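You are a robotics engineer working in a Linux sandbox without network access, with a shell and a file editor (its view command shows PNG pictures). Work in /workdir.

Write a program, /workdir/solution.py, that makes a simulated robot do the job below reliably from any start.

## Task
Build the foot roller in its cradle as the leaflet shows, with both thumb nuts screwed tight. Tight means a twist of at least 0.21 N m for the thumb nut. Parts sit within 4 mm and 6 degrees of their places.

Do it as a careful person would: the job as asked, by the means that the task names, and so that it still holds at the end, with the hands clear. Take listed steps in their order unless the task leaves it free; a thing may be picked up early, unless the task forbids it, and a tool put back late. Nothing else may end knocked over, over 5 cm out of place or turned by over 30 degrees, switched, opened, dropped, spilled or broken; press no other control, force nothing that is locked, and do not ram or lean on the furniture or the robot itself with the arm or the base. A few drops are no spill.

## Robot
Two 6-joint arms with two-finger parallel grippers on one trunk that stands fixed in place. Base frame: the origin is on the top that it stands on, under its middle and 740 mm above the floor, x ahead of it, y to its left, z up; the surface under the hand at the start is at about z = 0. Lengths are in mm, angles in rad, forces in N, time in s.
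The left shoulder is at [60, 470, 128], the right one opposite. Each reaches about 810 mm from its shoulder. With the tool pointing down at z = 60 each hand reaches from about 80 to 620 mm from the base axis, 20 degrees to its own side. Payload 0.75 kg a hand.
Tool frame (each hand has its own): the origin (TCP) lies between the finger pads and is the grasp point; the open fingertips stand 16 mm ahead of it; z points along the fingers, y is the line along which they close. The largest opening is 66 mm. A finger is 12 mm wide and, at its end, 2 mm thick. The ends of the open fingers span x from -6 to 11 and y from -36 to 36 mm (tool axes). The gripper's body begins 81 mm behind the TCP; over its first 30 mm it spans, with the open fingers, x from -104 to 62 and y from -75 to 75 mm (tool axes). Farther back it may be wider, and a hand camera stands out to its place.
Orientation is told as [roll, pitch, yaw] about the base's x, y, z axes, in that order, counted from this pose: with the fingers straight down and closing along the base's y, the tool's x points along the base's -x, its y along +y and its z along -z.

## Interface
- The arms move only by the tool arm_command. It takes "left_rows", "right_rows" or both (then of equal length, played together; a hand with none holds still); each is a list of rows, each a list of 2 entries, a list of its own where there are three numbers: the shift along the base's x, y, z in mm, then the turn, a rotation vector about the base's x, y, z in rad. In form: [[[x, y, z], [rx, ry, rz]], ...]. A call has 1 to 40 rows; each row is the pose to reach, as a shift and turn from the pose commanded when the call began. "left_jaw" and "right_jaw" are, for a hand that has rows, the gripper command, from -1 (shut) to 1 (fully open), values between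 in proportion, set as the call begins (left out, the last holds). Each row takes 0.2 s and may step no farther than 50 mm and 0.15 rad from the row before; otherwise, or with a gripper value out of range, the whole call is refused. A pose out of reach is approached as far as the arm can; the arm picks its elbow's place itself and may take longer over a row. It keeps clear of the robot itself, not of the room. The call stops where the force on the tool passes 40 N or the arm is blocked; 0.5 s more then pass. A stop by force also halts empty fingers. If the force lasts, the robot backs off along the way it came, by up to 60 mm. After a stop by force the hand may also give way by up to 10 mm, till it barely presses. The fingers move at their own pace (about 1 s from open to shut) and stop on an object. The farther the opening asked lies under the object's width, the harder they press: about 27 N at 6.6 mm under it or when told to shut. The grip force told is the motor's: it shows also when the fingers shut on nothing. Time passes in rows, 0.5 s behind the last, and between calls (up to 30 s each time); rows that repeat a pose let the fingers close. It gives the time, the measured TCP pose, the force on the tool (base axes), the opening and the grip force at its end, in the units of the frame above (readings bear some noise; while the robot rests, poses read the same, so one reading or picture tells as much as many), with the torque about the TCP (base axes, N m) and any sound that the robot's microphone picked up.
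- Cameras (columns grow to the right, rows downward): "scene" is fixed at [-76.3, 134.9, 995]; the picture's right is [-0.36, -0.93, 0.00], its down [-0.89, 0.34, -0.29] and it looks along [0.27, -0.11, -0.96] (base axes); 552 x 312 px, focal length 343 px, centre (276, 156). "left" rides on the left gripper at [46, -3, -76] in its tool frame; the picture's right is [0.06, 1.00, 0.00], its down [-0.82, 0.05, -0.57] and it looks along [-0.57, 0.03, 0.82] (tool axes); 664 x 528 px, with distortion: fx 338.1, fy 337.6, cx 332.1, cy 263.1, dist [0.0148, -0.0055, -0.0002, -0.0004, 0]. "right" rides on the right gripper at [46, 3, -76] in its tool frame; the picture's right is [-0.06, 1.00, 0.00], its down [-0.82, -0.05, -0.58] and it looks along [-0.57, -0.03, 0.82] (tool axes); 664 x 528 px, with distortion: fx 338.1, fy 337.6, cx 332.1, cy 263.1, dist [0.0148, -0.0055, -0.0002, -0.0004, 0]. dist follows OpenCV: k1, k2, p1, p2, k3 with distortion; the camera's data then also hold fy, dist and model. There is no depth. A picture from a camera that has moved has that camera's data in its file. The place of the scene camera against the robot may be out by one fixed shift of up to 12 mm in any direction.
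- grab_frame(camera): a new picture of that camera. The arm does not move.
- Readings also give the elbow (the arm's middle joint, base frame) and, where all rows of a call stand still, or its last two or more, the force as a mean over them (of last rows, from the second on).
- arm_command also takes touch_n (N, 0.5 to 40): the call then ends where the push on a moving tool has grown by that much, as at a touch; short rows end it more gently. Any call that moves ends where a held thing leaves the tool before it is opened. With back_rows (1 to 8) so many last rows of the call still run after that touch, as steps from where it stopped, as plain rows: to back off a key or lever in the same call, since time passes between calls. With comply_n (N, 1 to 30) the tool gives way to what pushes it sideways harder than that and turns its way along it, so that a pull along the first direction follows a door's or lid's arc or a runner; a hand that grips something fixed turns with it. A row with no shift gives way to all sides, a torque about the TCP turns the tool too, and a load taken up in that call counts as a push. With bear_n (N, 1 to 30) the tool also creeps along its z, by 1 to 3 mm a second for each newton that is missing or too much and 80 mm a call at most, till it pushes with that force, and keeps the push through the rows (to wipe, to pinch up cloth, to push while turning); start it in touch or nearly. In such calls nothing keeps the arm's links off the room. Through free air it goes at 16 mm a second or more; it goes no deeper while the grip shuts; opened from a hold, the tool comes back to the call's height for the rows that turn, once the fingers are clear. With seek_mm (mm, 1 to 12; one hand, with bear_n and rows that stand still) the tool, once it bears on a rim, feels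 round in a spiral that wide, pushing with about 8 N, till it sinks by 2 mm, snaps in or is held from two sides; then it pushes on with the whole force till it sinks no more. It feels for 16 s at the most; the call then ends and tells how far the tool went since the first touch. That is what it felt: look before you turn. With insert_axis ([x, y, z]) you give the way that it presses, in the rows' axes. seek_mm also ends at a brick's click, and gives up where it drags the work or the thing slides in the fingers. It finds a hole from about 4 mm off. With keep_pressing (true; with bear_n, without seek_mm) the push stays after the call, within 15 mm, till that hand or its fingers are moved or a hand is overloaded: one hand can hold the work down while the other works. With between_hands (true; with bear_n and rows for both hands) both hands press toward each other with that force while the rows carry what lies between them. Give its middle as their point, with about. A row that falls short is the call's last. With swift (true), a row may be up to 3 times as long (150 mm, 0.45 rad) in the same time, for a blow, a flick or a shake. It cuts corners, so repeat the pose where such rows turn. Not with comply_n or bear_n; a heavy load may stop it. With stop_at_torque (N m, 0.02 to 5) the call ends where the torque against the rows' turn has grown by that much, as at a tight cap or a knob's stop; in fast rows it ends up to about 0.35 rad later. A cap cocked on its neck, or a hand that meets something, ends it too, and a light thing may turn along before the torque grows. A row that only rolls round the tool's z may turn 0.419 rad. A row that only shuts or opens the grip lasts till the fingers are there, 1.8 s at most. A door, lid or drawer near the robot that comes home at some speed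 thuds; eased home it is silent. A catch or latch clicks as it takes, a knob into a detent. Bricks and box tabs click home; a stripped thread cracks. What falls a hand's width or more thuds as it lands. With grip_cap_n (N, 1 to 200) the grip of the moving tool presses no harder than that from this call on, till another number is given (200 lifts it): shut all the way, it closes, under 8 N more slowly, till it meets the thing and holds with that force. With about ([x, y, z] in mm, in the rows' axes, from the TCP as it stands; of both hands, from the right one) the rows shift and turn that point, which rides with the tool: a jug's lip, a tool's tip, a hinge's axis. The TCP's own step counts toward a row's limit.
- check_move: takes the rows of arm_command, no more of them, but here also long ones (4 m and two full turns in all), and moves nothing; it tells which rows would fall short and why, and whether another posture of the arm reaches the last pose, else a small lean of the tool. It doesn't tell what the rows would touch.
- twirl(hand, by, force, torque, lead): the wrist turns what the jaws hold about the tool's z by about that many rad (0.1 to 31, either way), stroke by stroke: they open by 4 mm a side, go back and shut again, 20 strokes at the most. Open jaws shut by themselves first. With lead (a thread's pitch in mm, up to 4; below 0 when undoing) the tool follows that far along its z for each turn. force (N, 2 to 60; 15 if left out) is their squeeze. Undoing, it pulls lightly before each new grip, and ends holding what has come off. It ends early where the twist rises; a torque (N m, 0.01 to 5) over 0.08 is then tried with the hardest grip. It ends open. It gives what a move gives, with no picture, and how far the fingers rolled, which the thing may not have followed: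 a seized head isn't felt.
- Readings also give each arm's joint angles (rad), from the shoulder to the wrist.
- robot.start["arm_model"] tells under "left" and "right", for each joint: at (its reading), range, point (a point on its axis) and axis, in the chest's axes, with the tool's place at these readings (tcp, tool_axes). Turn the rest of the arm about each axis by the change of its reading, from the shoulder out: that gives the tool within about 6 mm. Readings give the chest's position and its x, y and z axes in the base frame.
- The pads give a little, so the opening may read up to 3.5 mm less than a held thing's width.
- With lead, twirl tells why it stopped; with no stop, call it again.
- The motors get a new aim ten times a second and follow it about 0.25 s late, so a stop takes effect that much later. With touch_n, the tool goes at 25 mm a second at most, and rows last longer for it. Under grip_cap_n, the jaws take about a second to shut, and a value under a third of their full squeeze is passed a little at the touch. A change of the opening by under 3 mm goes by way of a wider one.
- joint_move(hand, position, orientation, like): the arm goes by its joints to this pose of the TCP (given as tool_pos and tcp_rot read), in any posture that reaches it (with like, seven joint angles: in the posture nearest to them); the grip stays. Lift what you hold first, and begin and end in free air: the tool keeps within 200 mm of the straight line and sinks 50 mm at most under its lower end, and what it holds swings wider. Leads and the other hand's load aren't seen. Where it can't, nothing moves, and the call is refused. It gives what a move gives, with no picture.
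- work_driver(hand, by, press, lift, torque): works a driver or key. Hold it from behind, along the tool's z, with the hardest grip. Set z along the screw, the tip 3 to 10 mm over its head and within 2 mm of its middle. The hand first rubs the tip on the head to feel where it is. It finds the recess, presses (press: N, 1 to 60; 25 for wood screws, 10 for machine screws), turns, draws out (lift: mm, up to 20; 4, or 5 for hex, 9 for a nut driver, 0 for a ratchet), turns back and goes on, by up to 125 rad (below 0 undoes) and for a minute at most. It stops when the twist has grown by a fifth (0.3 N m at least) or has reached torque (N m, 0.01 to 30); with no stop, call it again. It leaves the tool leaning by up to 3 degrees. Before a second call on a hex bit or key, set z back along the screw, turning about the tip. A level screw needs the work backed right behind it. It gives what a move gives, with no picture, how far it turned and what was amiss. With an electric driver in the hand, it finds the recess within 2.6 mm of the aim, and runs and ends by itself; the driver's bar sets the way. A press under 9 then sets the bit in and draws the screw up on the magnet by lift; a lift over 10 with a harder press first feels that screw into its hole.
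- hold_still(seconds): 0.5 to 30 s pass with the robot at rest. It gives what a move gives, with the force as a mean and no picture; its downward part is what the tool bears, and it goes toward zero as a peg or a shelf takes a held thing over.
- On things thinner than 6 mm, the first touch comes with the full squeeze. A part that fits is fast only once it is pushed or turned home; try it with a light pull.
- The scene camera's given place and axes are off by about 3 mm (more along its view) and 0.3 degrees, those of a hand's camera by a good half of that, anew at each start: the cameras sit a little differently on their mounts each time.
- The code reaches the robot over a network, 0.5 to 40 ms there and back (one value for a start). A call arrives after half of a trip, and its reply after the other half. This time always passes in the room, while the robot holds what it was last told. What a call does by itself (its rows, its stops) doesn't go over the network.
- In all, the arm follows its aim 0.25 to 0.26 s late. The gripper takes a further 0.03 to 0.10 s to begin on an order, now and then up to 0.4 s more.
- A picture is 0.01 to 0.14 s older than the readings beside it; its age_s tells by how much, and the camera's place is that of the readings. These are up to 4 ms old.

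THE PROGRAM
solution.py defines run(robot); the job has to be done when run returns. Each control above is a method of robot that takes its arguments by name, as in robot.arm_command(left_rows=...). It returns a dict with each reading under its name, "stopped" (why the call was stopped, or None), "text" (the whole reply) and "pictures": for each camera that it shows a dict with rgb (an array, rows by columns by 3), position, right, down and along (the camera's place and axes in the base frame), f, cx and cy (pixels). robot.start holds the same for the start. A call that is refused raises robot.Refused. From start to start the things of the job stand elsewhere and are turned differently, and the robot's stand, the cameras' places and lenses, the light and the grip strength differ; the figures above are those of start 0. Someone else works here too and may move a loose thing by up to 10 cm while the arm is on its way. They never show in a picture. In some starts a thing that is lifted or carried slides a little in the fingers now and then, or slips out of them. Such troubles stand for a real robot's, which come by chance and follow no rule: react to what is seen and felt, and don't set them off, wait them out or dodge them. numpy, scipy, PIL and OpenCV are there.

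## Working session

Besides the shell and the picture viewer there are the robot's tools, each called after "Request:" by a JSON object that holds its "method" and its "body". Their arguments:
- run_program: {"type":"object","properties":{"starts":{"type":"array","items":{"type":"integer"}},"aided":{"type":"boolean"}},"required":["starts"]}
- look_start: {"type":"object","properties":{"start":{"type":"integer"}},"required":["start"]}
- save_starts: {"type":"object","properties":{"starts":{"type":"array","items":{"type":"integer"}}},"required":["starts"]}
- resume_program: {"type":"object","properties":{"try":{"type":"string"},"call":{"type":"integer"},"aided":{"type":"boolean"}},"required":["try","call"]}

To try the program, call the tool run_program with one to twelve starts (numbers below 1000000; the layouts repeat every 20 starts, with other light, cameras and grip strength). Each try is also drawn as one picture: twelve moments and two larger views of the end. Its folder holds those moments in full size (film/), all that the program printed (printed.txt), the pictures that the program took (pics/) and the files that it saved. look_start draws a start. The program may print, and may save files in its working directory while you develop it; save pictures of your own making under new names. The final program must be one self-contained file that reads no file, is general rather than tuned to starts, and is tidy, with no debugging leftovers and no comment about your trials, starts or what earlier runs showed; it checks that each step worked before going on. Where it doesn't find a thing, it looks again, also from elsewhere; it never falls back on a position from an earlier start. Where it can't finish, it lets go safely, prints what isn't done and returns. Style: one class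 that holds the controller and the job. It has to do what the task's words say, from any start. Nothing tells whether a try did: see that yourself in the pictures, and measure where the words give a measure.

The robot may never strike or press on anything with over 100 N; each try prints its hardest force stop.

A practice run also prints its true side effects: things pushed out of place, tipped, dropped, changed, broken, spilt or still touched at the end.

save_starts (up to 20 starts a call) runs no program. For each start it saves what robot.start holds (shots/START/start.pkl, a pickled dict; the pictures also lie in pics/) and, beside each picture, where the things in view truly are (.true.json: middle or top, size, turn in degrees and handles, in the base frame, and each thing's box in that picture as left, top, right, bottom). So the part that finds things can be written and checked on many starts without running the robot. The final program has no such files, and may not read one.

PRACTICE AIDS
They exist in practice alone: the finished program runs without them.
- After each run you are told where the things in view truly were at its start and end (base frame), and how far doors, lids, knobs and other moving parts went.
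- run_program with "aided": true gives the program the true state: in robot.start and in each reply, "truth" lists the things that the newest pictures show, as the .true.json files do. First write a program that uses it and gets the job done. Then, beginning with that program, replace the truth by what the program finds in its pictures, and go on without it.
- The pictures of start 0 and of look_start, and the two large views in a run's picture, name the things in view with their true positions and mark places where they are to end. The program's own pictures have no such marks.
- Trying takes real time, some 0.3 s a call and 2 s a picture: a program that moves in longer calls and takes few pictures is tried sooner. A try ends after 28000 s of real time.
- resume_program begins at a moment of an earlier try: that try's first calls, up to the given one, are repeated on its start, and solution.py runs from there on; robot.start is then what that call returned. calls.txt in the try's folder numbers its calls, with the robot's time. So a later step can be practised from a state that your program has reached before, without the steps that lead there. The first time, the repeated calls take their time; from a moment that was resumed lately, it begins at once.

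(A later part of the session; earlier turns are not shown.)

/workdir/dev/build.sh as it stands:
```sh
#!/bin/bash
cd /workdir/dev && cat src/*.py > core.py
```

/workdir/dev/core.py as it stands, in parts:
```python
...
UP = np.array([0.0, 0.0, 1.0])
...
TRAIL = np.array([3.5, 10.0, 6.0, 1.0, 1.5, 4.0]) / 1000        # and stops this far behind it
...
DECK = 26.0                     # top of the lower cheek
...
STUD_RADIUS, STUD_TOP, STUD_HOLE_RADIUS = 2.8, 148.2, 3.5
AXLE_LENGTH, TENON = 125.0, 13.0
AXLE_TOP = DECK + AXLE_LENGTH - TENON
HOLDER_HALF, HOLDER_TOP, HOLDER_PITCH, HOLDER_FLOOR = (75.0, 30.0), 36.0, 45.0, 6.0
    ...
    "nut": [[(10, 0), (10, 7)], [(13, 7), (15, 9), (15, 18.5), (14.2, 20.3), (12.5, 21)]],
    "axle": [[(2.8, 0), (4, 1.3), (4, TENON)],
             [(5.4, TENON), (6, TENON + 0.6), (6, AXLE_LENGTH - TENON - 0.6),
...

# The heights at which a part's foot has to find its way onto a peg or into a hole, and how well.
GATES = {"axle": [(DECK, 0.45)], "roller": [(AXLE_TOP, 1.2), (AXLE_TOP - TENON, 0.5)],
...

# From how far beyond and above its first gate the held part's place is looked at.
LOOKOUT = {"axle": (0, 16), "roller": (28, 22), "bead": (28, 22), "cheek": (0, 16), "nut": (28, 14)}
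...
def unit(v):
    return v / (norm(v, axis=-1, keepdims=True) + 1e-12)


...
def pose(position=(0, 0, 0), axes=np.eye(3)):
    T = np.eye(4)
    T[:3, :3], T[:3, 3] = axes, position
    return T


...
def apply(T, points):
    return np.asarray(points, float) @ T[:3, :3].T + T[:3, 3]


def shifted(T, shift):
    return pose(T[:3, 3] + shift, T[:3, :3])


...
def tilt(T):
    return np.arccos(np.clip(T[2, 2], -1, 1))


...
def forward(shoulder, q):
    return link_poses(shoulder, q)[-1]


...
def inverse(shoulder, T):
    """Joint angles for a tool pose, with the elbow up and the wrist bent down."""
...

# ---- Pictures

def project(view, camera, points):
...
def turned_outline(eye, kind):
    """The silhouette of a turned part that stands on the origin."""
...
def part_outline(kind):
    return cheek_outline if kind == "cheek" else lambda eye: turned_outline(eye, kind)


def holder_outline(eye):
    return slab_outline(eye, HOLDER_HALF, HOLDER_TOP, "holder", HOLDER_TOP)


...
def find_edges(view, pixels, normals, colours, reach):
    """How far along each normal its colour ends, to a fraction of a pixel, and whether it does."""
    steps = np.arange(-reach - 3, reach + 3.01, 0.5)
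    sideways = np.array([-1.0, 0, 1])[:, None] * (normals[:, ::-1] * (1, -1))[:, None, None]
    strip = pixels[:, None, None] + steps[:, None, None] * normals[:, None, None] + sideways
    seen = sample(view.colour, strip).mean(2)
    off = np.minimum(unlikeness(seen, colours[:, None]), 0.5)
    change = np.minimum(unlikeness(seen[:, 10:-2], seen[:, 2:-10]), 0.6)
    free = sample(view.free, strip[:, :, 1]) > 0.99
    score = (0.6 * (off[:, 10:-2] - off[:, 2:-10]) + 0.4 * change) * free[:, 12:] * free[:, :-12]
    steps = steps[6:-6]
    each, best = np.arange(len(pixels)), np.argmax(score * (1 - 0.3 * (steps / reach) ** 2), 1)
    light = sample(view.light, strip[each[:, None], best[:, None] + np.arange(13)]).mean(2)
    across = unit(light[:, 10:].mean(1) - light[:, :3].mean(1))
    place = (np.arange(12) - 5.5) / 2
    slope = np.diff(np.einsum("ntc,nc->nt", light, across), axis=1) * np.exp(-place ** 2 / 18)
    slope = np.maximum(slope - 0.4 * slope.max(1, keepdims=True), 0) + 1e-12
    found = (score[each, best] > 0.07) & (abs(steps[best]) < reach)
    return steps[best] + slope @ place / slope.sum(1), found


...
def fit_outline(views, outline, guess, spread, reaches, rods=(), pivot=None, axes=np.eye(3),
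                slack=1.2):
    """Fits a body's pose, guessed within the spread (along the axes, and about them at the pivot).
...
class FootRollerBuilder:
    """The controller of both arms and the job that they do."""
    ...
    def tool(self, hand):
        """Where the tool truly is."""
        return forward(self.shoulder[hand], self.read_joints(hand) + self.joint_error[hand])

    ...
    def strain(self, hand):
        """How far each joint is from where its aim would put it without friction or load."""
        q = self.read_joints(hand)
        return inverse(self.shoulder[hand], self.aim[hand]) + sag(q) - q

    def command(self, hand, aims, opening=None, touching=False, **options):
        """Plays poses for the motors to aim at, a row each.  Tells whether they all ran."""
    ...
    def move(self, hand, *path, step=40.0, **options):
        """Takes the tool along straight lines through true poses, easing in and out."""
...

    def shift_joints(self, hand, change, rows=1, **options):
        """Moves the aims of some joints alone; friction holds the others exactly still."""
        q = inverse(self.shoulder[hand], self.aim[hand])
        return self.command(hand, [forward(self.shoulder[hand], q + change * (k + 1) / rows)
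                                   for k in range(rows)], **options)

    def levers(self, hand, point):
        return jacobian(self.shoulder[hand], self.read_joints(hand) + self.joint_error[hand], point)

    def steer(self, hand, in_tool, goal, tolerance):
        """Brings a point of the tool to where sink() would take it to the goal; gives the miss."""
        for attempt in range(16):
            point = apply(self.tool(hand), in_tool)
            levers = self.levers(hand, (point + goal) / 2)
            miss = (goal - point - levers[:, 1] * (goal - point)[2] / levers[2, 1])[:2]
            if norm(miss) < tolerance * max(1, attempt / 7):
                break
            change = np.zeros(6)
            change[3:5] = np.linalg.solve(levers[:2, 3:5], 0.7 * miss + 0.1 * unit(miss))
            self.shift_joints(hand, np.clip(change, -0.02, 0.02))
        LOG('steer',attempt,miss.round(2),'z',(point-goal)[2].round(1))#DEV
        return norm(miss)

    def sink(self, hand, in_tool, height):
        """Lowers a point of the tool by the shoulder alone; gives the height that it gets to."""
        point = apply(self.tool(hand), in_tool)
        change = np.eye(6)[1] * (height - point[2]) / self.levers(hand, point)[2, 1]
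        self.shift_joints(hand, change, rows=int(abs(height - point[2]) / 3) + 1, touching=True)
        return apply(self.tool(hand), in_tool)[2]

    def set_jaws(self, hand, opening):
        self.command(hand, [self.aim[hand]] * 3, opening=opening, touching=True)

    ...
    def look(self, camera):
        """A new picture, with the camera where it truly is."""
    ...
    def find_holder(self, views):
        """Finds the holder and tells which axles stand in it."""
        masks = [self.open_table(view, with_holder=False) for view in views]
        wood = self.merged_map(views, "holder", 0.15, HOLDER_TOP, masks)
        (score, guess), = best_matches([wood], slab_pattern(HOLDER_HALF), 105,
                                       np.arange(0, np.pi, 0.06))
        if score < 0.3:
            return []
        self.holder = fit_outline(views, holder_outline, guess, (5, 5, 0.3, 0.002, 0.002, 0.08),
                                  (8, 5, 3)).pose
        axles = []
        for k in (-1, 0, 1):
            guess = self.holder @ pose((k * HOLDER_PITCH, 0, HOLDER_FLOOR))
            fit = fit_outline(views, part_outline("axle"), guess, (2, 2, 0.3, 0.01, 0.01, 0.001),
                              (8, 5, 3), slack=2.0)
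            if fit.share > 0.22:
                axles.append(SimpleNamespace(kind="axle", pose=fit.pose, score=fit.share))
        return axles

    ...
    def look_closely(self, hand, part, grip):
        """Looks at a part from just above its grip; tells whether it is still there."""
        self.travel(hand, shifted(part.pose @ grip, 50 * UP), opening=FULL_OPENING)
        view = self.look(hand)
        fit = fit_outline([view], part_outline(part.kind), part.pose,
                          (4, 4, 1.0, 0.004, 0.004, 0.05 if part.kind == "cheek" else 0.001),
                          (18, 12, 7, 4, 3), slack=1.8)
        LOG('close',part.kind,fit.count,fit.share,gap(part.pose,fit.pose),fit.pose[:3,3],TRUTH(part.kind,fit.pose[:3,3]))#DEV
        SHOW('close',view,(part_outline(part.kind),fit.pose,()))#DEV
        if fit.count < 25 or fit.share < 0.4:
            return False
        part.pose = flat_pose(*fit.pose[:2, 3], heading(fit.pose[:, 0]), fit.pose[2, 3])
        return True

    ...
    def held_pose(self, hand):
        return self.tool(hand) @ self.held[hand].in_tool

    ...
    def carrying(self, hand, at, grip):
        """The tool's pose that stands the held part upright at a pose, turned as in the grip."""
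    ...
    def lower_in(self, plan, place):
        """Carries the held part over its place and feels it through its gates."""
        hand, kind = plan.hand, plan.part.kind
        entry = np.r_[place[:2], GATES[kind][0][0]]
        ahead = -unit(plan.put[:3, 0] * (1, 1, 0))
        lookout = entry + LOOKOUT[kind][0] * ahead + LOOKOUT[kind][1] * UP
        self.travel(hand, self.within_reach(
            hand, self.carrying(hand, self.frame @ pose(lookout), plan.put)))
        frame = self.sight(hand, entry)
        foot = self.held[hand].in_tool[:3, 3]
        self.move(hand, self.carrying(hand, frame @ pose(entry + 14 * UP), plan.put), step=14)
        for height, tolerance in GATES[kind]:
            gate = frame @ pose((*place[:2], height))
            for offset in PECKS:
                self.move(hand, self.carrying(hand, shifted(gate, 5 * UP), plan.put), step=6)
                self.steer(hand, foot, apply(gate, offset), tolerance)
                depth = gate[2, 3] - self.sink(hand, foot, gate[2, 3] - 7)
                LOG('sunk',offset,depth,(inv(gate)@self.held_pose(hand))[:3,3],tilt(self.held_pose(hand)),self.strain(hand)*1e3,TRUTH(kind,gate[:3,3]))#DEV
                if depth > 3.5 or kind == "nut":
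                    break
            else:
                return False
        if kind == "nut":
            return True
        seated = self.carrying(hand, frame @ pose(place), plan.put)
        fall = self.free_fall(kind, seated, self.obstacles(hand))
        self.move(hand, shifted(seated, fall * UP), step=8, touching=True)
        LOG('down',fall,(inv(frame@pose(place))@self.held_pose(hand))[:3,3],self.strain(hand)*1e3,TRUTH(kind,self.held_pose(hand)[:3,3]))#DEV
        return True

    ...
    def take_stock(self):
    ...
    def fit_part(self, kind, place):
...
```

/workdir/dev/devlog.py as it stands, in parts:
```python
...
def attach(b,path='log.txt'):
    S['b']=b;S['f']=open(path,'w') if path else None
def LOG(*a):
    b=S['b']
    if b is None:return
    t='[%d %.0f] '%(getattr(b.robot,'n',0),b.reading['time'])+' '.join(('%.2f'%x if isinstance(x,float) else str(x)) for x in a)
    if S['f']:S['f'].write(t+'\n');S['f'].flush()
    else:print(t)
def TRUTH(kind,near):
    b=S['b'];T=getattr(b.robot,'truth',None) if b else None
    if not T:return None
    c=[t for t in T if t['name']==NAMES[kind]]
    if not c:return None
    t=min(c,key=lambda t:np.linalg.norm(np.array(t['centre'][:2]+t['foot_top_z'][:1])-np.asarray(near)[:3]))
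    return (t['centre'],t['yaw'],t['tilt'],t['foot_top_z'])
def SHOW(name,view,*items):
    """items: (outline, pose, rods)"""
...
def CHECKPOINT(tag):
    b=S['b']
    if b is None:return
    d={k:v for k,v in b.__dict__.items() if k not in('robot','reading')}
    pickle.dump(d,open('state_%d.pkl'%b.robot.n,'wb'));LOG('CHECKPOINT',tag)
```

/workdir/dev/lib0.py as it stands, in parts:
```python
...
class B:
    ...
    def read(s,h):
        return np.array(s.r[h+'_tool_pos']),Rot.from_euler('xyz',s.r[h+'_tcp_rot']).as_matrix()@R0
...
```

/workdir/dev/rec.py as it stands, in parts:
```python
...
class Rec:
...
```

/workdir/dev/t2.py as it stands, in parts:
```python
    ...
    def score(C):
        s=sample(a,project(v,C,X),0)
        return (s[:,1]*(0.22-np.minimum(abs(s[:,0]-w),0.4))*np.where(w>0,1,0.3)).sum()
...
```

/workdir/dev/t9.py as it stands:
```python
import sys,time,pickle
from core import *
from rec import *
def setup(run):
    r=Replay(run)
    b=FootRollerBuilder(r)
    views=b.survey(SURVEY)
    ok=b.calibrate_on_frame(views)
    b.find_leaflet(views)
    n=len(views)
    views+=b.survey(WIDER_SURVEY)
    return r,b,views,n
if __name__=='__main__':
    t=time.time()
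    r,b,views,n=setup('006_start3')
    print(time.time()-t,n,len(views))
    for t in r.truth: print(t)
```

View /workdir/pics/h.png

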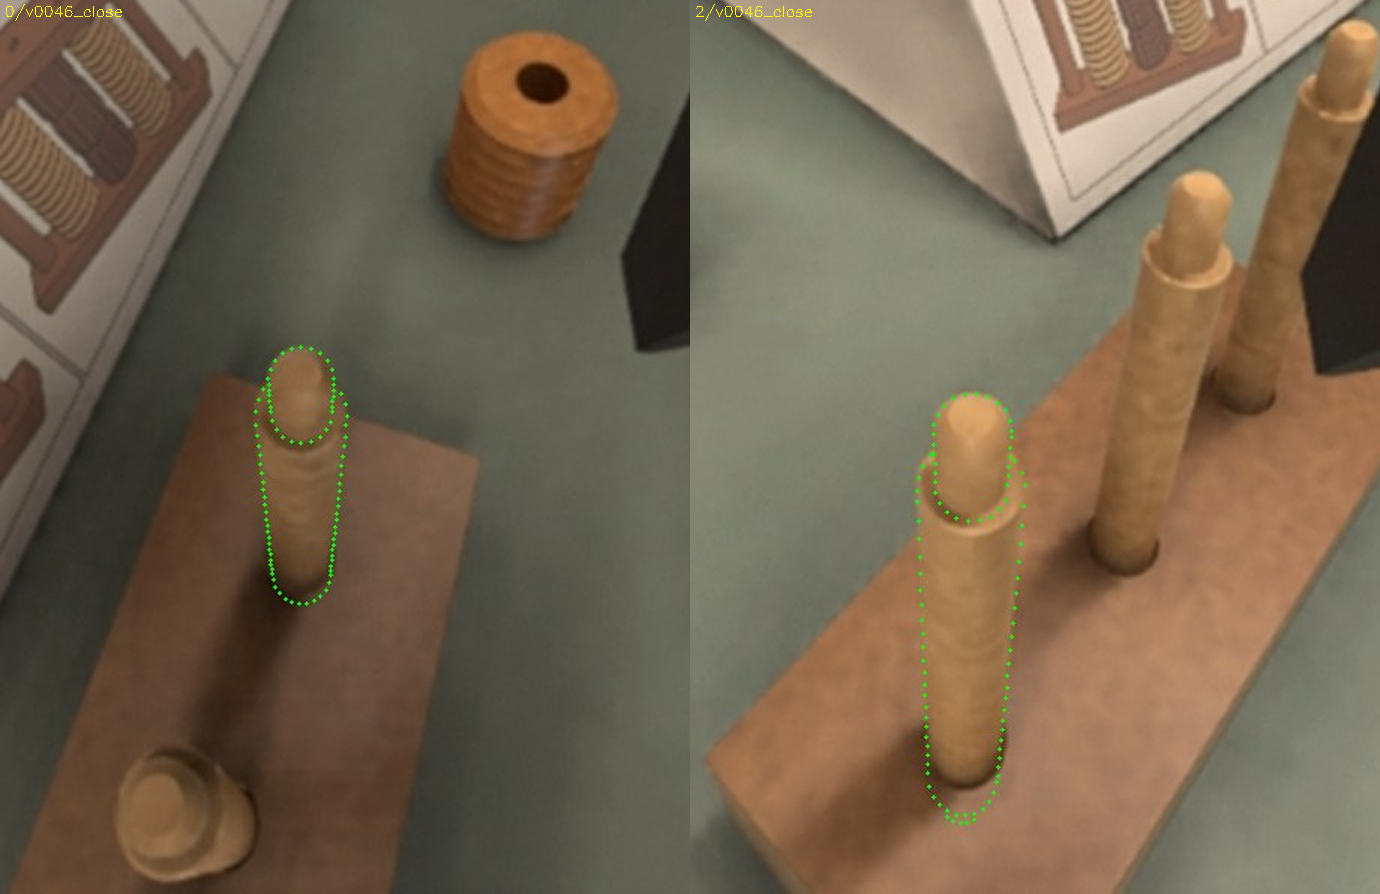

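```bash
cd /workdir/dev; cat > ed.py <<'EOF'
"""dev: edit helpers"""
import glob
def _find(a):
    hits=[p for p in sorted(glob.glob('/workdir/dev/src/*.py')) if a in open(p).read()]
    assert len(hits)==1 and open(hits[0]).read().count(a)==1,(a,hits)
    return hits[0],open(hits[0]).read()
def sub(a,b):
    p,s=_find(a);open(p,'w').write(s.replace(a,b))
def span(a,z,b):
    p,s=_find(a);i=s.index(a);j=s.index(z,i+1) if z else len(s);open(p,'w').write(s[:i]+b+s[j:])
EOF
python - <<'EOF'
from ed import *
span('    def steer(self','    def set_jaws','''    def steer(self, hand, in_tool, goal, tolerance):
        """Brings a point of the tool to where sink() would take it to the goal."""
        for attempt in range(12):
            point = apply(self.tool(hand), in_tool)
            levers = self.levers(hand, (point + goal) / 2)
            miss = (goal - point - levers[:, 1] * (goal - point)[2] / levers[2, 1])[:2]
            if norm(miss) < tolerance * max(1, attempt / 6):
                break
            change = np.zeros(6)
            change[3:5] = np.linalg.solve(levers[:2, 3:5], 0.7 * miss + 0.1 * unit(miss))
            self.shift_joints(hand, np.clip(change, -0.02, 0.02))
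        LOG('steer',attempt,miss.round(2),'z',(point-goal)[2].round(1))#DEV

    def sink(self, hand, in_tool, height):
        """Takes a point of the tool to a height by the shoulder alone; gives where it gets to."""
        point = apply(self.tool(hand), in_tool)
        turn = (height - point[2]) / self.levers(hand, point)[2, 1]
        turn += np.sign(turn) * TRAIL[1] - self.strain(hand)[1]
        self.shift_joints(hand, np.eye(6)[1] * turn, touching=True)
        return apply(self.tool(hand), in_tool)

''')
span('    def shift_joints','    def levers','''    def shift_joints(self, hand, change, **options):
        """Changes the aims of some joints; friction keeps the others nearly still."""
        q = inverse(self.shoulder[hand], self.aim[hand]) + change
        return self.command(hand, [forward(self.shoulder[hand], q)], **options)

''')
span('''    "axle": [[(2.8''','''    "post"''','''    "axle": [[(2.3, 0), (4, 3.5), (4, TENON)],
             [(5.4, TENON), (6, TENON + 0.6), (6, AXLE_LENGTH - TENON - 0.6),
              (5.4, AXLE_LENGTH - TENON)],
             [(4, AXLE_LENGTH - TENON), (4, AXLE_LENGTH - 3.5), (2.3, AXLE_LENGTH)]],
''')
span('# The heights at which','# From how far','''# Where a part's foot must find its way onto a peg or into a hole: (height, miss that it forgives).
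GATES = {"axle": [(DECK, 1.6)], "roller": [(AXLE_TOP, 3.5), (AXLE_TOP - TENON, 1.3)],
         "bead": [(AXLE_TOP, 3.5), (AXLE_TOP - TENON, 1.3)],
         "cheek": [(STUD_TOP, 1.1), (AXLE_TOP - 2, 1.6)], "nut": [(STUD_TOP, 1.1)]}

''')
span('PECKS =','LEANS =','')
sub('''# ---- Pictures
''','''# ---- Feeling for a hole

def next_try(misses, catch):
    """Where to aim, from where the hole was seen, after landing beside it at these places."""
    span = np.arange(-6, 6.01, 0.25)
    x, y = np.meshgrid(span, span)
    chance = (1 + x * x + y * y) ** -2.5
    for miss in misses:
        chance *= 1 - 0.85 * np.exp(-(np.hypot(x - miss[0], y - miss[1]) / catch) ** 4)
    chance = cv2.GaussianBlur(chance, (0, 0), 2.5)
    at = np.unravel_index(chance.argmax(), chance.shape)
    return np.array([x[at], y[at], 0])


# ---- Pictures
''')
span('''        for height, tolerance in GATES''','''        if kind == "nut":
            return True''','''        for height, catch in GATES[kind]:
            gate, misses = frame @ pose((*place[:2], height)), []
            while self.held_pose(hand)[2, 3] > height - 3 or misses:
                self.move(hand, self.carrying(hand, shifted(gate, 7 * UP), plan.put), step=8)
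                if self.held_pose(hand)[2, 3] < height + 2.5:
                    self.sink(hand, foot, height + 6)
                aim = next_try(misses, catch)
                self.steer(hand, foot, apply(gate, aim), 0.45 * catch)
                landing = apply(inv(gate), self.sink(hand, foot, height - 7))
                LOG('sunk',aim[:2],landing,tilt(self.held_pose(hand)),self.strain(hand)*1e3,TRUTH(kind,gate[:3,3]))#DEV
                if landing[2] < -3 or kind == "nut":
                    break
                misses.append(landing)
                if len(misses) > 12:
                    return False
''')
sub('''        fit = fit_outline([view], part_outline(part.kind), part.pose,
''','''        outline = stocked_axle_outline if part.kind == "axle" else part_outline(part.kind)
        fit = fit_outline([view], outline, part.pose,
''')
sub("SHOW('close',view,(part_outline(part.kind),","SHOW('close',view,(outline,")
sub('''def holder_outline(eye):''','''def stocked_axle_outline(eye):
    edges = turned_outline(eye, "axle")
    return edges[edges[:, 0, 2] > HOLDER_TOP - HOLDER_FLOOR]


def holder_outline(eye):''')
sub('''fit_outline(views, part_outline("axle"), guess''','''fit_outline(views, stocked_axle_outline, guess''')
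sub('(score[each, best] > 0.07)','(score[each, best] > 0.035)')
EOF
./build.sh; (python t10.py 3 9 > /tmp/a.txt 2>&1 & python t10.py 15 11 > /tmp/b.txt 2>&1; wait; cat /tmp/a.txt /tmp/b.txt | tr -d '()' | grep -A5 ' 20$')
cat > ../solution.py <<'EOF'
import sys,os; sys.path.insert(0,'/workdir/dev')
from core import *
from rec import *
import devlog
def run(robot):
    s=int(os.getcwd().split('start')[-1].split('_')[0])
    b=FootRollerBuilder(Rec(robot));devlog.attach(b)
    b.take_stock();CHECKPOINT('stock')
    A=[('axle',(x,0,13.)) for x in(-46,0,46)]+[('roller',(46,0,26+k*49.2)) for k in(0,1)]+[('bead',(0,0,26))]
    B=[('cheek',(0,0,125.5)),('nut',(-83.4,0,139.5))]
    for kind,place in (A if s in(0,2) else B):
        hand=b.fit_part(kind,np.array(place,float));CHECKPOINT(kind)
        if not hand:print('failed',kind);return
    if kind=='nut':
        b.look(hand)
        for k in range(4):
            b.reading=b.robot.twirl(hand=hand,by=25,force=25,torque=0.3,lead=1.0)
            LOG(b.reading['text'],TRUTH('nut',b.tool(hand)[:3,3]),b.tool(hand)[:3,3])
            if b.reading['stopped']:break
        b.look(hand)
EOF
```

```text
start 3 20
  axle 1.4s [0.65, 2.9, 0.65, 3.0, 0.76, 3.6] MISS []
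  roller 1.2s [3.37, 3.9, 2.62, 3.1, 1.52, 2.3, 0.85, 0.6] MISS []
  bead 1.3s [3.76, 4.7, 2.5, 5.8, 1.48, 6.6] MISS []
  cheek 4.9s [2.2, 7.4] MISS []
  nut 1.7s [0.68, 7.1, 0.67, 6.5] MISS []
--
start 9 20
  axle 1.2s [0.69, 2.1, 0.66, 2.3, 0.76, 'X', [381.0, 307.0]] MISS []
  roller 1.2s [4.43, 0.5, 2.62, 1.8, 2.54, 1.5, 1.57, 2.5] MISS []
  bead 1.1s [2.65, 0.4, 1.72, 1.8, 0.63, 1.7] MISS []
  cheek 4.7s [2.48, 1.2] MISS []
  nut 1.7s [0.09, 3.1, 0.07, 2.7] MISS []
--
start 15 20
  axle 1.3s [0.73, 2.0, 0.84, 1.4, 0.85, 1.2] MISS []
  roller 1.2s [2.08, 2.2, 2.04, 2.4, 1.78, 2.6, 1.76, 2.5] MISS []
  bead 1.0s [1.07, 2.4, 0.76, 1.8, 0.72, 1.5] MISS []
  cheek 4.8s [0.34, 2.0] MISS []
  nut 1.6s [2.22, 1.6, 1.08, 1.1] MISS []
--
start 11 20
  axle 1.2s [0.71, 3.9, 0.79, 'X', [412.0, 275.0], 0.85, 'X', [418.0, 320.0]] MISS []
  roller 1.4s [4.12, 2.4, 3.29, 2.9, 3.23, 1.3, 0.53, 3.5] MISS []
  bead 1.1s [3.09, 2.5, 1.04, 4.8, 0.35, 3.3] MISS []
  cheek 4.7s [2.27, 4.6] MISS []
  nut 1.7s [0.69, 2.2, 0.27, 3.3] MISS []
```

Request:
{"method": "run_program", "body": {"starts": [0,2,12,4], "aided": true}}

```text
start 0: the program ran to its end; ended at 171 s after 128 calls; force stops 0; side effects: fr axle1 is still touched; picture: runs/009_start0/film.png
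truly, at the start (base frame, mm): upper cheek middle [390.0, -213.0, 7.0], turned 97.0 degrees; axle middle [409.0, 277.0, 69.0], turned -88.0 degrees; axle middle [410.0, 232.0, 69.0], turned -88.0 degrees; axle middle [411.0, 187.0, 69.0], turned -88.0 degrees; ribbed roller middle [135.0, 80.0, 25.0], turned -159.0 degrees; ribbed roller middle [287.0, 241.0, 25.0], turned 100.0 degrees; ribbed roller middle [205.0, 318.0, 25.0], turned -134.0 degrees; ribbed roller middle [391.0, 67.0, 25.0], turned 2.0 degrees; fluted bead middle [300.0, -217.0, 16.0], turned -37.0 degrees; fluted bead middle [412.0, -70.0, 16.0], turned 108.0 degrees; fluted bead middle [181.0, -60.0, 16.0], turned -124.0 degrees; thumb nut middle [104.0, -233.0, 11.0], turned 43.0 degrees; thumb nut middle [231.0, -322.0, 11.0], turned 63.0 degrees; roller frame middle [280.0, 30.0, 81.0], turned -90.0 degrees; axle holder middle [410.0, 232.0, 18.0], turned -88.0 degrees; roller leaflet middle [568.0, 62.0, 133.0], turned -90.0 degrees
truly, at the end (base frame, mm): upper cheek middle [390.0, -213.0, 7.0], turned 97.0 degrees; axle middle [409.0, 277.0, 69.0], turned -88.0 degrees; axle middle [279.0, -21.0, 89.0], turned -106.0 degrees; axle middle [411.0, 188.0, 69.0], turned -88.0 degrees; ribbed roller middle [135.0, 80.0, 25.0], turned -159.0 degrees; fluted bead middle [300.0, -217.0, 16.0], turned -37.0 degrees; fluted bead middle [412.0, -70.0, 16.0], turned 108.0 degrees; fluted bead middle [181.0, -60.0, 16.0], turned -124.0 degrees; thumb nut middle [104.0, -233.0, 11.0], turned 43.0 degrees; thumb nut middle [231.0, -322.0, 11.0], turned 63.0 degrees; roller frame middle [280.0, 30.0, 81.0], turned -90.0 degrees; roller leaflet middle [568.0, 62.0, 133.0], turned -90.0 degrees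; axle holder middle [410.0, 233.0, 18.0], turned -88.0 degrees
failed axle

start 2: the program ran to its end; ended at 189 s after 156 calls; force stops 0; side effects: fr axle0 is still touched; picture: runs/009_start2/film.png
truly, at the start (base frame, mm): upper cheek middle [445.0, -357.0, 7.0], turned 74.0 degrees; axle middle [449.0, 269.0, 69.0], turned -88.0 degrees; axle middle [451.0, 224.0, 69.0], turned -88.0 degrees; axle middle [453.0, 179.0, 69.0], turned -88.0 degrees; ribbed roller middle [458.0, 372.0, 25.0], turned 63.0 degrees; ribbed roller middle [184.0, 202.0, 25.0], turned 115.0 degrees; ribbed roller middle [603.0, 248.0, 25.0], turned -69.0 degrees; ribbed roller middle [320.0, 218.0, 25.0], turned 156.0 degrees; fluted bead middle [154.0, -208.0, 16.0], turned -160.0 degrees; fluted bead middle [204.0, -44.0, 16.0], turned -160.0 degrees; fluted bead middle [459.0, -111.0, 16.0], turned -150.0 degrees; thumb nut middle [310.0, -334.0, 11.0], turned -123.0 degrees; thumb nut middle [436.0, -8.0, 11.0], turned 126.0 degrees; roller frame middle [330.0, -20.0, 81.0], turned -90.0 degrees; axle holder middle [451.0, 224.0, 18.0], turned -88.0 degrees; roller leaflet middle [615.0, -62.0, 133.0], turned -92.0 degrees
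truly, at the end (base frame, mm): upper cheek middle [445.0, -357.0, 7.0], turned 74.0 degrees; axle middle [330.0, -68.0, 92.0], turned -126.0 degrees; axle middle [449.0, 225.0, 69.0], turned -86.0 degrees; axle middle [452.0, 180.0, 69.0], turned -86.0 degrees; ribbed roller middle [458.0, 372.0, 25.0], turned 63.0 degrees; ribbed roller middle [184.0, 202.0, 25.0], turned 115.0 degrees; ribbed roller middle [603.0, 248.0, 25.0], turned -69.0 degrees; ribbed roller middle [320.0, 218.0, 25.0], turned 156.0 degrees; fluted bead middle [154.0, -208.0, 16.0], turned -160.0 degrees; fluted bead middle [204.0, -44.0, 16.0], turned -160.0 degrees; fluted bead middle [459.0, -111.0, 16.0], turned -150.0 degrees; thumb nut middle [310.0, -334.0, 11.0], turned -123.0 degrees; thumb nut middle [436.0, -8.0, 11.0], turned 126.0 degrees; roller frame middle [330.0, -20.0, 81.0], turned -90.0 degrees; roller leaflet middle [615.0, -62.0, 133.0], turned -92.0 degrees; axle holder middle [449.0, 225.0, 18.0], turned -86.0 degrees
failed axle

start 12: the program ran to its end; ended at 410 s after 98 calls; force stops 0; side effects: none; picture: runs/009_start12/film.png
truly, at the start (base frame, mm): upper cheek middle [328.0, -380.0, 7.0], turned 170.0 degrees; axle middle [311.0, 197.0, 69.0], turned -86.0 degrees; axle middle [314.0, 152.0, 69.0], turned -86.0 degrees; axle middle [317.0, 107.0, 69.0], turned -86.0 degrees; ribbed roller middle [105.0, -33.0, 25.0], turned 17.0 degrees; ribbed roller middle [122.0, 115.0, 25.0], turned 101.0 degrees; ribbed roller middle [263.0, 355.0, 25.0], turned 178.0 degrees; ribbed roller middle [169.0, 226.0, 25.0], turned -63.0 degrees; fluted bead middle [324.0, -155.0, 16.0], turned -141.0 degrees; fluted bead middle [71.0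, -213.0, 16.0], turned 30.0 degrees; fluted bead middle [380.0, -67.0, 16.0], turned 73.0 degrees; thumb nut middle [252.0, -290.0, 11.0], turned 136.0 degrees; thumb nut middle [403.0, -255.0, 11.0], turned 7.0 degrees; roller leaflet middle [521.0, -7.0, 133.0], turned -89.0 degrees; axle holder middle [314.0, 152.0, 18.0], turned -86.0 degrees; roller frame middle [230.0, -20.0, 81.0], turned -90.0 degrees
truly, at the end (base frame, mm): upper cheek middle [230.0, -20.0, 133.0], turned -90.0 degrees; axle middle [311.0, 197.0, 69.0], turned -86.0 degrees; axle middle [314.0, 152.0, 69.0], turned -86.0 degrees; axle middle [317.0, 107.0, 69.0], turned -86.0 degrees; ribbed roller middle [105.0, -33.0, 25.0], turned 17.0 degrees; ribbed roller middle [122.0, 115.0, 25.0], turned 101.0 degrees; ribbed roller middle [263.0, 355.0, 25.0], turned 178.0 degrees; ribbed roller middle [169.0, 226.0, 25.0], turned -63.0 degrees; fluted bead middle [324.0, -155.0, 16.0], turned -141.0 degrees; fluted bead middle [71.0, -213.0, 16.0], turned 30.0 degrees; fluted bead middle [380.0, -67.0, 16.0], turned 73.0 degrees; thumb nut middle [230.0, -103.0, 156.0], turned -136.0 degrees; thumb nut middle [403.0, -255.0, 11.0], turned 7.0 degrees; roller frame middle [230.0, -20.0, 81.0], turned -90.0 degrees; roller leaflet middle [521.0, -7.0, 133.0], turned -89.0 degrees; axle holder middle [314.0, 152.0, 18.0], turned -86.0 degrees

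start 4: the program ran to its end; ended at 404 s after 92 calls; force stops 0; side effects: none; picture: runs/009_start4/film.png
truly, at the start (base frame, mm): upper cheek middle [381.0, -119.0, 7.0], turned -78.0 degrees; axle middle [386.0, 376.0, 69.0], turned -122.0 degrees; axle middle [362.0, 338.0, 69.0], turned -122.0 degrees; axle middle [338.0, 300.0, 69.0], turned -122.0 degrees; ribbed roller middle [235.0, 419.0, 25.0], turned -30.0 degrees; ribbed roller middle [90.0, 265.0, 25.0], turned 173.0 degrees; ribbed roller middle [191.0, 187.0, 25.0], turned -171.0 degrees; ribbed roller middle [513.0, 395.0, 25.0], turned -74.0 degrees; fluted bead middle [201.0, 6.0, 16.0], turned -19.0 degrees; fluted bead middle [289.0, -208.0, 16.0], turned -118.0 degrees; fluted bead middle [254.0, -139.0, 16.0], turned 162.0 degrees; thumb nut middle [120.0, 130.0, 11.0], turned 9.0 degrees; thumb nut middle [286.0, -359.0, 11.0], turned -106.0 degrees; roller frame middle [280.0, 30.0, 81.0], turned -90.0 degrees; roller leaflet middle [541.0, -50.0, 133.0], turned -90.0 degrees; axle holder middle [362.0, 338.0, 18.0], turned -122.0 degrees
truly, at the end (base frame, mm): upper cheek middle [379.0, -122.0, 7.0], turned -77.0 degrees; axle middle [386.0, 376.0, 69.0], turned -122.0 degrees; axle middle [362.0, 338.0, 69.0], turned -122.0 degrees; axle middle [338.0, 300.0, 69.0], turned -122.0 degrees; ribbed roller middle [235.0, 419.0, 25.0], turned -30.0 degrees; ribbed roller middle [90.0, 265.0, 25.0], turned 173.0 degrees; ribbed roller middle [191.0, 187.0, 25.0], turned -171.0 degrees; ribbed roller middle [513.0, 395.0, 25.0], turned -74.0 degrees; fluted bead middle [201.0, 6.0, 16.0], turned -19.0 degrees; fluted bead middle [289.0, -208.0, 16.0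], turned -118.0 degrees; fluted bead middle [254.0, -139.0, 16.0], turned 162.0 degrees; thumb nut middle [120.0, 130.0, 11.0], turned 9.0 degrees; thumb nut middle [280.0, -53.0, 154.0], turned -94.0 degrees; roller frame middle [280.0, 30.0, 81.0], turned -90.0 degrees; roller leaflet middle [541.0, -50.0, 133.0], turned -90.0 degrees; axle holder middle [362.0, 338.0, 18.0], turned -122.0 degrees
```

```bash
cd /workdir/runs; for s in 0 12 4; do echo == $s; grep -v "CHECK\|stock" 009_start$s/log.txt | cut -c1-330 | sed 's/\.0\([],]\)/\1/g; s/  */ /g'; done
```

```text
== 0
[44 75] PLAN axle [-46. 0. 13.] left 0.00 [412.41 237.08]
[46 91] close axle 51 0.71 [-0.45 0.28 0.03 -0. 0. -0. ] [411.95 237.37 6.41] ([410, 232, 69], -88, 0, [6, 131])
[48 97] steer 1 [0.46 0.11] z 4.80
[49 98] pre-grip [-0.5 -0.55 2.88 -0.01 -0. 0. ]
[50 99] grip [-0.1 -0.95 2.97 -0.01 -0. -0. ] 10.80 27.10 ([410, 232, 69], -88, 0, [6, 132])
[51 101] lifted 10.80 None [411.77 239.08 48.88] ([411, 234, 111], -88, 0, [49, 174])
[53 105] held 51 0.94 [ 0.36 0.4 -0.06 -0.39 -4.79 0.02] [282.7 -10.94 41.42] ([279, -14, 103], -110, 0, [40, 166])
[53 105] sight 95 0.88 [-0.09 0.03 0.18] [-0.26 0.29 0.35]
[56 108] steer 1 [0.11 0.64] z 6.50
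[57 109] sunk [0. 0.] [ 1.54 -0.56 -1.25] 0.01 [-2.11 22.28 -2.47 0.34 4.55 -1.35] ([280, -16, 87], -109, 1, [24, 150])
[61 112] steer 3 [0.42 0.32] z 7.80
[62 113] sunk [-0.25 0. ] [-1.99 1.23 0.78] 0.01 [-1.32 24.94 -7.02 2.71 3.42 -0.8 ] ([279, -19, 89], -109, 1, [26, 151])
[64 115] steer 1 [ 0.04 -0.44] z 8.50
[65 116] sunk [-0.25 0. ] [-0.83 -0.2 0.61] 0.01 [-0.18 25.8 0.11 1.28 4.48 -0.53] ([280, -18, 89], -109, 1, [26, 151])
[73 123] steer 7 [ 0.61 -0.52] z 8.50
[74 124] sunk [0.25 0.25] [0.09 0.54 0.33] 0.01 [ 0.37 21.1 1.55 -0.37 -5.45 -0.19] ([280, -18, 89], -108, 1, [26, 151])
[76 126] steer 1 [-0.45 0.08] z 6.70
[77 127] sunk [ 0. -0.75] [-0.42 -1.51 0.21] 0.01 [-0.59 24.04 -1.84 1.21 1.56 1.7 ] ([281, -18, 89], -108, 1, [26, 151])
[82 131] steer 4 [ 0.7 -0.09] z 11.40
[83 132] sunk [0.5 0.75] [-1.57 0.83 0.39] 0.01 [-1.18 25.01 -2.44 3.82 0.7 1.26] ([279, -19, 89], -108, 1, [26, 151])
[85 134] steer 1 [0.1 0.45] z 8.40
[86 135] sunk [0.5 0.75] [-0.85 0.23 0.5 ] 0.01 [-0.78 25.85 -1.6 0.57 3.54 0.9 ] ([280, -19, 89], -108, 2, [26, 152])
[88 137] steer 1 [-0.21 -0.24] z 7.40
[89 138] sunk [1. 1.25] [0.17 0.96 0.32] 0.01 [-0.83 26.43 -4.08 3.7 3.01 2.79] ([280, -18, 89], -107, 2, [26, 152])
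[95 143] steer 5 [-0.47 -0.1 ] z 10.10
[96 144] sunk [1.75 1.25] [ 3.68 1.43 -1.49] 0.02 [ -1.16 23.38 -10.72 2.25 -0.16 3.43] ([279, -16, 87], -106, 1, [24, 150])
[106 152] steer 9 [0.22 0.98] z 11.60
[107 153] sunk [ 1. -1.25] [-2.26 -2.15 0.39] 0.00 [-1.28 22.82 -4.31 0.55 2.9 3.03] ([282, -20, 89], -106, 2, [26, 152])
[111 157] steer 3 [0.04 0.26] z 8.20
[112 158] sunk [ 1. -1.25] [ 1.64 -0.99 0.25] 0.01 [-0.74 22.98 -3.75 1.25 1.16 3.26] ([281, -17, 89], -106, 2, [26, 152])
[114 160] steer 1 [-0.21 -0.06] z 7.50
[115 161] sunk [1.5 1.75] [2.64 2.53 0.09] 0.02 [-0.54 22.66 -7.06 0.26 -1.85 1.91] ([278, -17, 89], -106, 2, [26, 151])
[127 170] steer 11 [1.01 0.76] z 9.80
[128 171] sunk [0.25 2.5 ] [-3.02 1.01 0.05] 0.01 [ -0.76 28.99 -10.9 0.38 10.68 0.12] ([279, -21, 89], -106, 3, [26, 152])
== 12
[44 76] PLAN cheek [ 0. 0. 125.5] right 0.00 [ 332.66 -376.57]
[46 93] close cheek 144 0.99 [-0.98 0.01 2.39 -0. -0. -0. ] [ 331.68 -376.56 1.76] ([328, -380, 7], 170, 0, [0, 14])
[51 98] steer 4 [ 0.26 -0.69] z 2.90
[52 98] pre-grip [-0.17 0.23 -1.57 -0. 0.01 -0.01]
[53 100] grip [ 0.16 0.39 -1.75 0. 0.01 -0.01] 47.60 31.10 ([328, -380, 7], 170, 0, [0, 14])
[54 102] lifted 47.60 None [ 330.03 -376.82 45.27] ([327, -382, 51], 170, 1, [43, 59])
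[56 106] held 118 0.91 [ 0.34 -0.93 -0.73 -1.16 -12.17 -5.86] [232.05 -18.91 168.06] ([230, -22, 174], -90, 1, [165, 183])
[56 106] sight 0 0.00 [0. 0. 0.] [0. 0. 0.]
[70 117] steer 11 [0.25 1.19] z 5.50
[71 117] sunk [0. 0.] [ 1. 0.26 -4.55] 0.02 [ 4.46 17.25 -3.41 1.05 7.5 -0.78] ([230, -20, 150], -90, 1, [142, 159])
[72 118] steer 0 [-0.37 -0.24] z 3.90
[73 119] sunk [0. 0.] [-0.35 -0.91 -4.35] 0.02 [ 2.34 18.19 0.86 0.44 3.08 -7.83] ([231, -21, 138], -90, 1, [129, 147])
[74 120] down 0 [-0.14 -0.46 1.27] [ 2.13 -6.81 5.03 1.56 -0.25 -5.42] ([231, -21, 133], -90, 0, [126, 141])
[75 121] let go ([230, -21, 133], -90, 0, [126, 140])
[77 123] after ([230, -21, 133], -90, 0, [126, 140]) ([230, -20, 81], -90, 0, [12, 149])
[77 123] PLAN nut [-83.4 0. 139.5] right 0.00 [ 255.37 -285.9 ]
[79 126] close nut 52 1.00 [-0.45 -1.68 -0.84 0. -0. 0. ] [ 254.92 -287.58 -0.8 ] ([252, -290, 11], 136, 0, [0, 21])
[82 129] steer 2 [0.19 0.5 ] z 7.60
[83 130] pre-grip [ 0.09 0.09 0.6 -0.01 0.01 0. ]
[84 131] grip [ 0.4 -1.09 -0.64 -0.01 0. 0. ] 28.70 31.50 ([253, -291, 11], 136, 0, [0, 21])
[85 133] lifted 28.70 None [ 255.34 -286.34 47.29] ([253, -290, 59], 136, 1, [48, 70])
[87 136] held 24 0.89 [ 0.14 -0.87 -0.84 0.03 -7.76 0.02] [234.93 -73.16 168.9 ] ([233, -76, 180], -178, 1, [170, 191])
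[87 136] sight 102 0.82 [ 0.13 -0.78 0.15] [ 0.51 -0.25 -3. ]
[91 140] steer 2 [0.08 0.19] z 7.70
[92 141] sunk [0. 0.] [-0.37 0.5 -1.07] 0.02 [-2.36 22.7 5.81 -4.98 1.36 0.51] ([230, -105, 159], -177, 2, [147, 170])
[94 203] time: 203.2
left_tool_pos: [231.6, 366.9, 261.6]
left_tcp_rot: [-0.004, -0.009, -0.438]
left_ft_force: [0.2, 0.6, -0.1]
left_mean force: [0.32, -0.16, -0.01]
left_ft_torque: [-0.01, 0.02, 0]
left_opening: 65.9
left_finger_force: 0.0
left_joint angles: [0.539, -0.524, 0, 1.948, 0.003, 1.709, 0.099]
left_elbow: [-20, 519.8, 417.3]
right_tool_pos: [239.9, -106.3, 159.1]
right_tcp_rot: [0.074, -0.091, -1.906]
right_ft_force: [-0.8, 0.1, 1.1]
right_mean force: [-0.27, -0.12, 0.31]
right_ft_torque: [0.09, -0.01, 0.07]
right_opening: 66.0
right_finger_force: 0.0
right_joint angles: [1.15, 0.229, 0, 1.506, -0.08, 1.491, 3.063]
right_elbow: [113.6, -354.8, 406.6]
chest position: [0.1, -0.1, 127.9]
chest axes: [[1, 0, 0], [0, 1, 0], [0, 0, 1]]
fingers rolled: 4.241
strokes: 5 ([230, -103, 156], -47, 0, [145, 166]) [ 233.08 -100.62 162.6 ]
[95 272] time: 272.5
left_tool_pos: [231.6, 367.1, 261.7]
left_tcp_rot: [-0.004, -0.01, -0.438]
left_ft_force: [-0.1, -0.1, 0]
left_mean force: [-0.03, -0.06, 0.05]
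left_ft_torque: [0, 0.05, 0]
left_opening: 65.9
left_finger_force: 0.1
left_joint angles: [0.538, -0.524, 0, 1.948, 0.003, 1.709, 0.101]
left_elbow: [-25.1, 518.3, 418]
right_tool_pos: [246.1, -108, 167.5]
right_tcp_rot: [0.052, -0.091, -1.927]
right_ft_force: [0.9, 3.8, 2.2]
right_mean force: [0.98, 2.88, 1.31]
right_ft_torque: [-0.07, 0.06, 0.03]
right_opening: 66.1
right_finger_force: 0.0
right_joint angles: [1.126, 0.23, 0, 1.477, -0.059, 1.52, 3.054]
right_elbow: [112.2, -357, 407.9]
chest position: [0.1, -0.1, 127.9]
chest axes: [[1, 0, 0], [0, 1, 0], [0, 0, 1]]
fingers rolled: 0.995
strokes: 3 ([230, -103, 156], -104, 0, [145, 166]) [ 239.44 -102.09 171.35]
[96 340] time: 340.5
left_tool_pos: [231.6, 367.1, 261.8]
left_tcp_rot: [-0.003, -0.011, -0.436]
left_ft_force: [0.5, 0.4, -0.1]
left_mean force: [0.05, -0.04, -0.24]
left_ft_torque: [0, -0.01, -0.03]
left_opening: 65.9
left_finger_force: 0.1
left_joint angles: [0.538, -0.524, 0, 1.948, 0.003, 1.709, 0.101]
left_elbow: [-24.8, 522.1, 416]
right_tool_pos: [247.4, -110.5, 165.6]
right_tcp_rot: [0.025, -0.111, -1.764]
right_ft_force: [1.8, 1.5, -1.4]
right_mean force: [0.38, 1.49, -0.99]
right_ft_torque: [0.09, 0, 0.01]
right_opening: 66.1
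right_finger_force: 0.1
right_joint angles: [1.115, 0.237, 0, 1.471, -0.052, 1.534, 2.883]
right_elbow: [117.5, -355.7, 403.9]
chest position: [0.1, -0.1, 127.9]
chest axes: [[1, 0, 0], [0, 1, 0], [0, 0, 1]]
fingers rolled: 0.052
strokes: 3 ([230, -103, 156], -104, 0, [145, 166]) [ 240.79 -104.46 169.51]
[97 410] time: 410.4
left_tool_pos: [231.6, 367.1, 261.8]
left_tcp_rot: [-0.003, -0.011, -0.436]
left_ft_force: [-0.1, 0, 0]
left_mean force: [0.23, 0.12, -0.12]
left_ft_torque: [0.01, 0.02, -0.04]
left_opening: 65.9
left_finger_force: 0.1
left_joint angles: [0.538, -0.524, 0, 1.948, 0.003, 1.709, 0.101]
left_elbow: [-24.8, 522.1, 416]
right_tool_pos: [249.1, -113.1, 160.4]
right_tcp_rot: [-0.026, -0.104, -1.302]
right_ft_force: [1.6, 2.8, 0.3]
right_mean force: [1.5, 2.92, 1.61]
right_ft_torque: [-0.06, 0.08, 0.08]
right_opening: 66.1
right_finger_force: 0.1
right_joint angles: [1.108, 0.23, 0, 1.499, -0.049, 1.506, 2.417]
right_elbow: [115.1, -356.9, 405.9]
chest position: [0.1, -0.1, 127.9]
chest axes: [[1, 0, 0], [0, 1, 0], [0, 0, 1]]
fingers rolled: 0.524
strokes: 3 ([230, -103, 156], -136, 0, [145, 166]) [ 242.56 -106.95 164.35]
== 4
[44 75] PLAN cheek [ 0. 0. 125.5] right 0.08 [ 379.68 -117.11]
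[46 93] close cheek 141 0.97 [-0.47 -0.24 -0.38 0. 0. -0. ] [ 379.2 -117.35 0.06] ([381, -119, 7], -78, 0, [0, 14])
[54 100] steer 7 [-0.32 -0.13] z 5.30
[55 101] pre-grip [ 2.13 1.78 4.28 0.02 -0.01 -0. ]
[56 102] grip [ 0.16 0.06 1.65 0.01 -0. -0. ] 47.80 32.60 ([381, -119, 7], -78, 0, [0, 14])
[57 104] lifted 47.80 None [ 377.55 -119.06 41.17] ([379, -121, 48], -78, 1, [40, 56])
[59 106] held 4 0.11 [ 0.05 -0.63 -0.22 -0.07 15.34 -1.64] [ 378.72 -111.6 171.8 ] ([379, -122, 7], -77, 0, [0, 14])
[59 106] sight 33 1.00 [ 0.4 -0.48 -0.12] [-0.02 -0.54 0.34]
[62 112] steer 1 [-0.25 -0.14] z 8.30
[63 112] sunk [0. 0.] [ 0.39 0.4 -8.22] 0.03 [-3.98 10.96 2.1 4.97 -4.41 1.14] ([379, -122, 7], -77, 0, [0, 14])
[64 114] steer 0 [-0.23 0.2 ] z 5.10
[65 114] sunk [0. 0.] [-1.64 1.21 -4.43] 0.03 [-4.29 14.18 -0.38 3.93 -5.86 -1.82] ([379, -122, 7], -77, 0, [0, 14])
[66 115] down 0 [ 0.01 0.61 -1.23] [ -4.26 -10.64 3.2 3.99 0.03 -0.79] ([379, -122, 7], -77, 0, [0, 14])
[67 118] let go ([379, -122, 7], -77, 0, [0, 14])
[69 119] after ([379, -122, 7], -77, 0, [0, 14]) ([280, 30, 81], -90, 0, [12, 149])
[69 119] PLAN nut [-83.4 0. 139.5] right 0.00 [ 286.98 -357.66]
[71 123] close nut 52 1.00 [-1.15 -0.24 -1.1 0. -0. 0. ] [ 285.82 -357.9 -1.37] ([286, -359, 11], -106, 0, [0, 21])
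[78 129] steer 6 [-0.33 -0.19] z 5.20
[79 130] pre-grip [ 0.44 1.45 0.51 -0. -0.01 0.01]
[80 131] grip [ 0.64 1.45 0.21 -0. -0.01 0.01] 28.30 33.10 ([285, -357, 11], -107, 0, [0, 21])
[81 134] lifted 28.30 None [ 283.1 -357.01 44.64] ([283, -357, 57], -107, 0, [46, 67])
[83 137] held 24 0.92 [ 0.31 0.94 -0.57 -0.13 -4.68 0.06] [277.68 -22.32 173.66] ([280, -24, 184], -43, 1, [173, 195])
[83 137] sight 36 0.29 [-0.57 -0.1 0.11] [ 0.54 0.1 -1.35]
[85 140] steer 0 [ 0.35 -0.14] z 5.70
[86 140] sunk [0. 0.] [-1.03 0.06 -2.87] 0.02 [-0.25 23.18 -5.18 -0.05 4.42 0.4 ] ([281, -52, 157], -43, 0, [146, 167])
[88 200] time: 199.5
left_tool_pos: [234.6, 366.7, 257.2]
left_tcp_rot: [0.019, -0.03, -0.538]
left_ft_force: [0.6, -1.7, 0.5]
left_mean force: [-0.01, -0.42, 0.63]
left_ft_torque: [0.02, 0.02, 0.02]
left_opening: 66.0
left_finger_force: 0.0
left_joint angles: [0.553, -0.531, 0, 1.967, -0.019, 1.676, 0.012]
left_elbow: [-21.1, 521.7, 418]
right_tool_pos: [280.9, -56.5, 168.9]
right_tcp_rot: [-0.038, -0.04, -1.429]
right_ft_force: [0.5, 1.4, 0.1]
right_mean force: [0.74, 0.89, 0.3]
right_ft_torque: [-0.03, 0.03, 0.03]
right_opening: 65.6
right_finger_force: 0.1
right_joint angles: [1.077, 0.431, 0, 1.164, 0.007, 1.6, 2.506]
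right_elbow: [142.8, -314.4, 376.5]
chest position: [0, -0, 128.1]
chest axes: [[1, 0, 0], [0, 1, 0], [0, 0, 1]]
hardest press of base, trunk or arm so far: 32 N
fingers rolled: 5.603
strokes: 7 ([280, -53, 156], -4, 0, [145, 166]) [278.38 -53.55 169.17]
[89 269] time: 269.1
left_tool_pos: [234.8, 367, 256.9]
left_tcp_rot: [0.019, -0.03, -0.538]
left_ft_force: [0, -0.8, 1.1]
left_mean force: [0.06, -0.2, 0.07]
left_ft_torque: [-0.01, 0.01, -0.01]
left_opening: 66.0
left_finger_force: 0.0
left_joint angles: [0.552, -0.531, 0, 1.969, -0.019, 1.674, 0.01]
left_elbow: [-21.1, 521.7, 418]
right_tool_pos: [284, -56, 147.1]
right_tcp_rot: [-0.021, -0.063, -1.992]
right_ft_force: [1, 3, -0.6]
right_mean force: [1.54, 2.93, -0.9]
right_ft_torque: [0.03, -0.01, 0.02]
right_opening: 65.6
right_finger_force: 0.1
right_joint angles: [1.068, 0.452, 0, 1.204, 0.016, 1.548, 3.058]
right_elbow: [149.7, -310.1, 372.4]
chest position: [0, -0, 128.1]
chest axes: [[1, 0, 0], [0, 1, 0], [0, 0, 1]]
hardest press of base, trunk or arm so far: 32 N
fingers rolled: 1.082
strokes: 3 ([280, -53, 155], -65, 0, [145, 166]) [281.48 -53.04 147.36]
[90 330] time: 330.1
left_tool_pos: [234.8, 367.1, 256.9]
left_tcp_rot: [0.019, -0.03, -0.538]
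left_ft_force: [0.6, -0.2, 0.3]
left_mean force: [0.03, 0.07, -0.07]
left_ft_torque: [-0.01, 0.01, 0.01]
left_opening: 66.0
left_finger_force: 0.1
left_joint angles: [0.55, -0.531, 0, 1.969, -0.019, 1.674, 0.01]
left_elbow: [-24.1, 522.5, 415.7]
right_tool_pos: [284.1, -56.7, 138.9]
right_tcp_rot: [-0.03, -0.058, -1.998]
right_ft_force: [-0.7, 0.4, 1.5]
right_mean force: [0.25, 1.59, 0.5]
right_ft_torque: [0.02, 0.03, 0.05]
right_opening: 65.9
right_finger_force: 0.0
right_joint angles: [1.065, 0.45, 0, 1.234, 0.024, 1.517, 3.06]
right_elbow: [148.3, -312.7, 373.8]
chest position: [0, -0, 128.1]
chest axes: [[1, 0, 0], [0, 1, 0], [0, 0, 1]]
hardest press of base, trunk or arm so far: 32 N
fingers rolled: 1.03
strokes: 2 ([280, -53, 155], -122, 0, [145, 166]) [281.59 -53.76 139.16]
[91 404] time: 403.7
left_tool_pos: [234.8, 367.1, 256.9]
left_tcp_rot: [0.019, -0.03, -0.538]
left_ft_force: [0.2, -0.3, -0.2]
left_mean force: [-0.11, -0.01, -0.06]
left_ft_torque: [0.05, -0.04, 0]
left_opening: 66.0
left_finger_force: 0.0
left_joint angles: [0.55, -0.531, 0, 1.969, -0.019, 1.674, 0.01]
left_elbow: [-24.1, 522.5, 415.7]
right_tool_pos: [284, -55.7, 129.2]
right_tcp_rot: [-0.033, -0.051, -2.002]
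right_ft_force: [0.5, 1.9, 2]
right_mean force: [0.77, 1.74, 1.25]
right_ft_torque: [-0.02, 0.04, 0.07]
right_opening: 65.8
right_finger_force: 0.0
right_joint angles: [1.063, 0.452, 0, 1.262, 0.03, 1.48, 3.061]
right_elbow: [149.4, -309.8, 369.3]
chest position: [0, -0, 128.1]
chest axes: [[1, 0, 0], [0, 1, 0], [0, 0, 1]]
hardest press of base, trunk or arm so far: 32 N
fingers rolled: 5.952
strokes: 4 ([280, -53, 154], -94, 0, [144, 165]) [281.48 -52.77 129.47]
```

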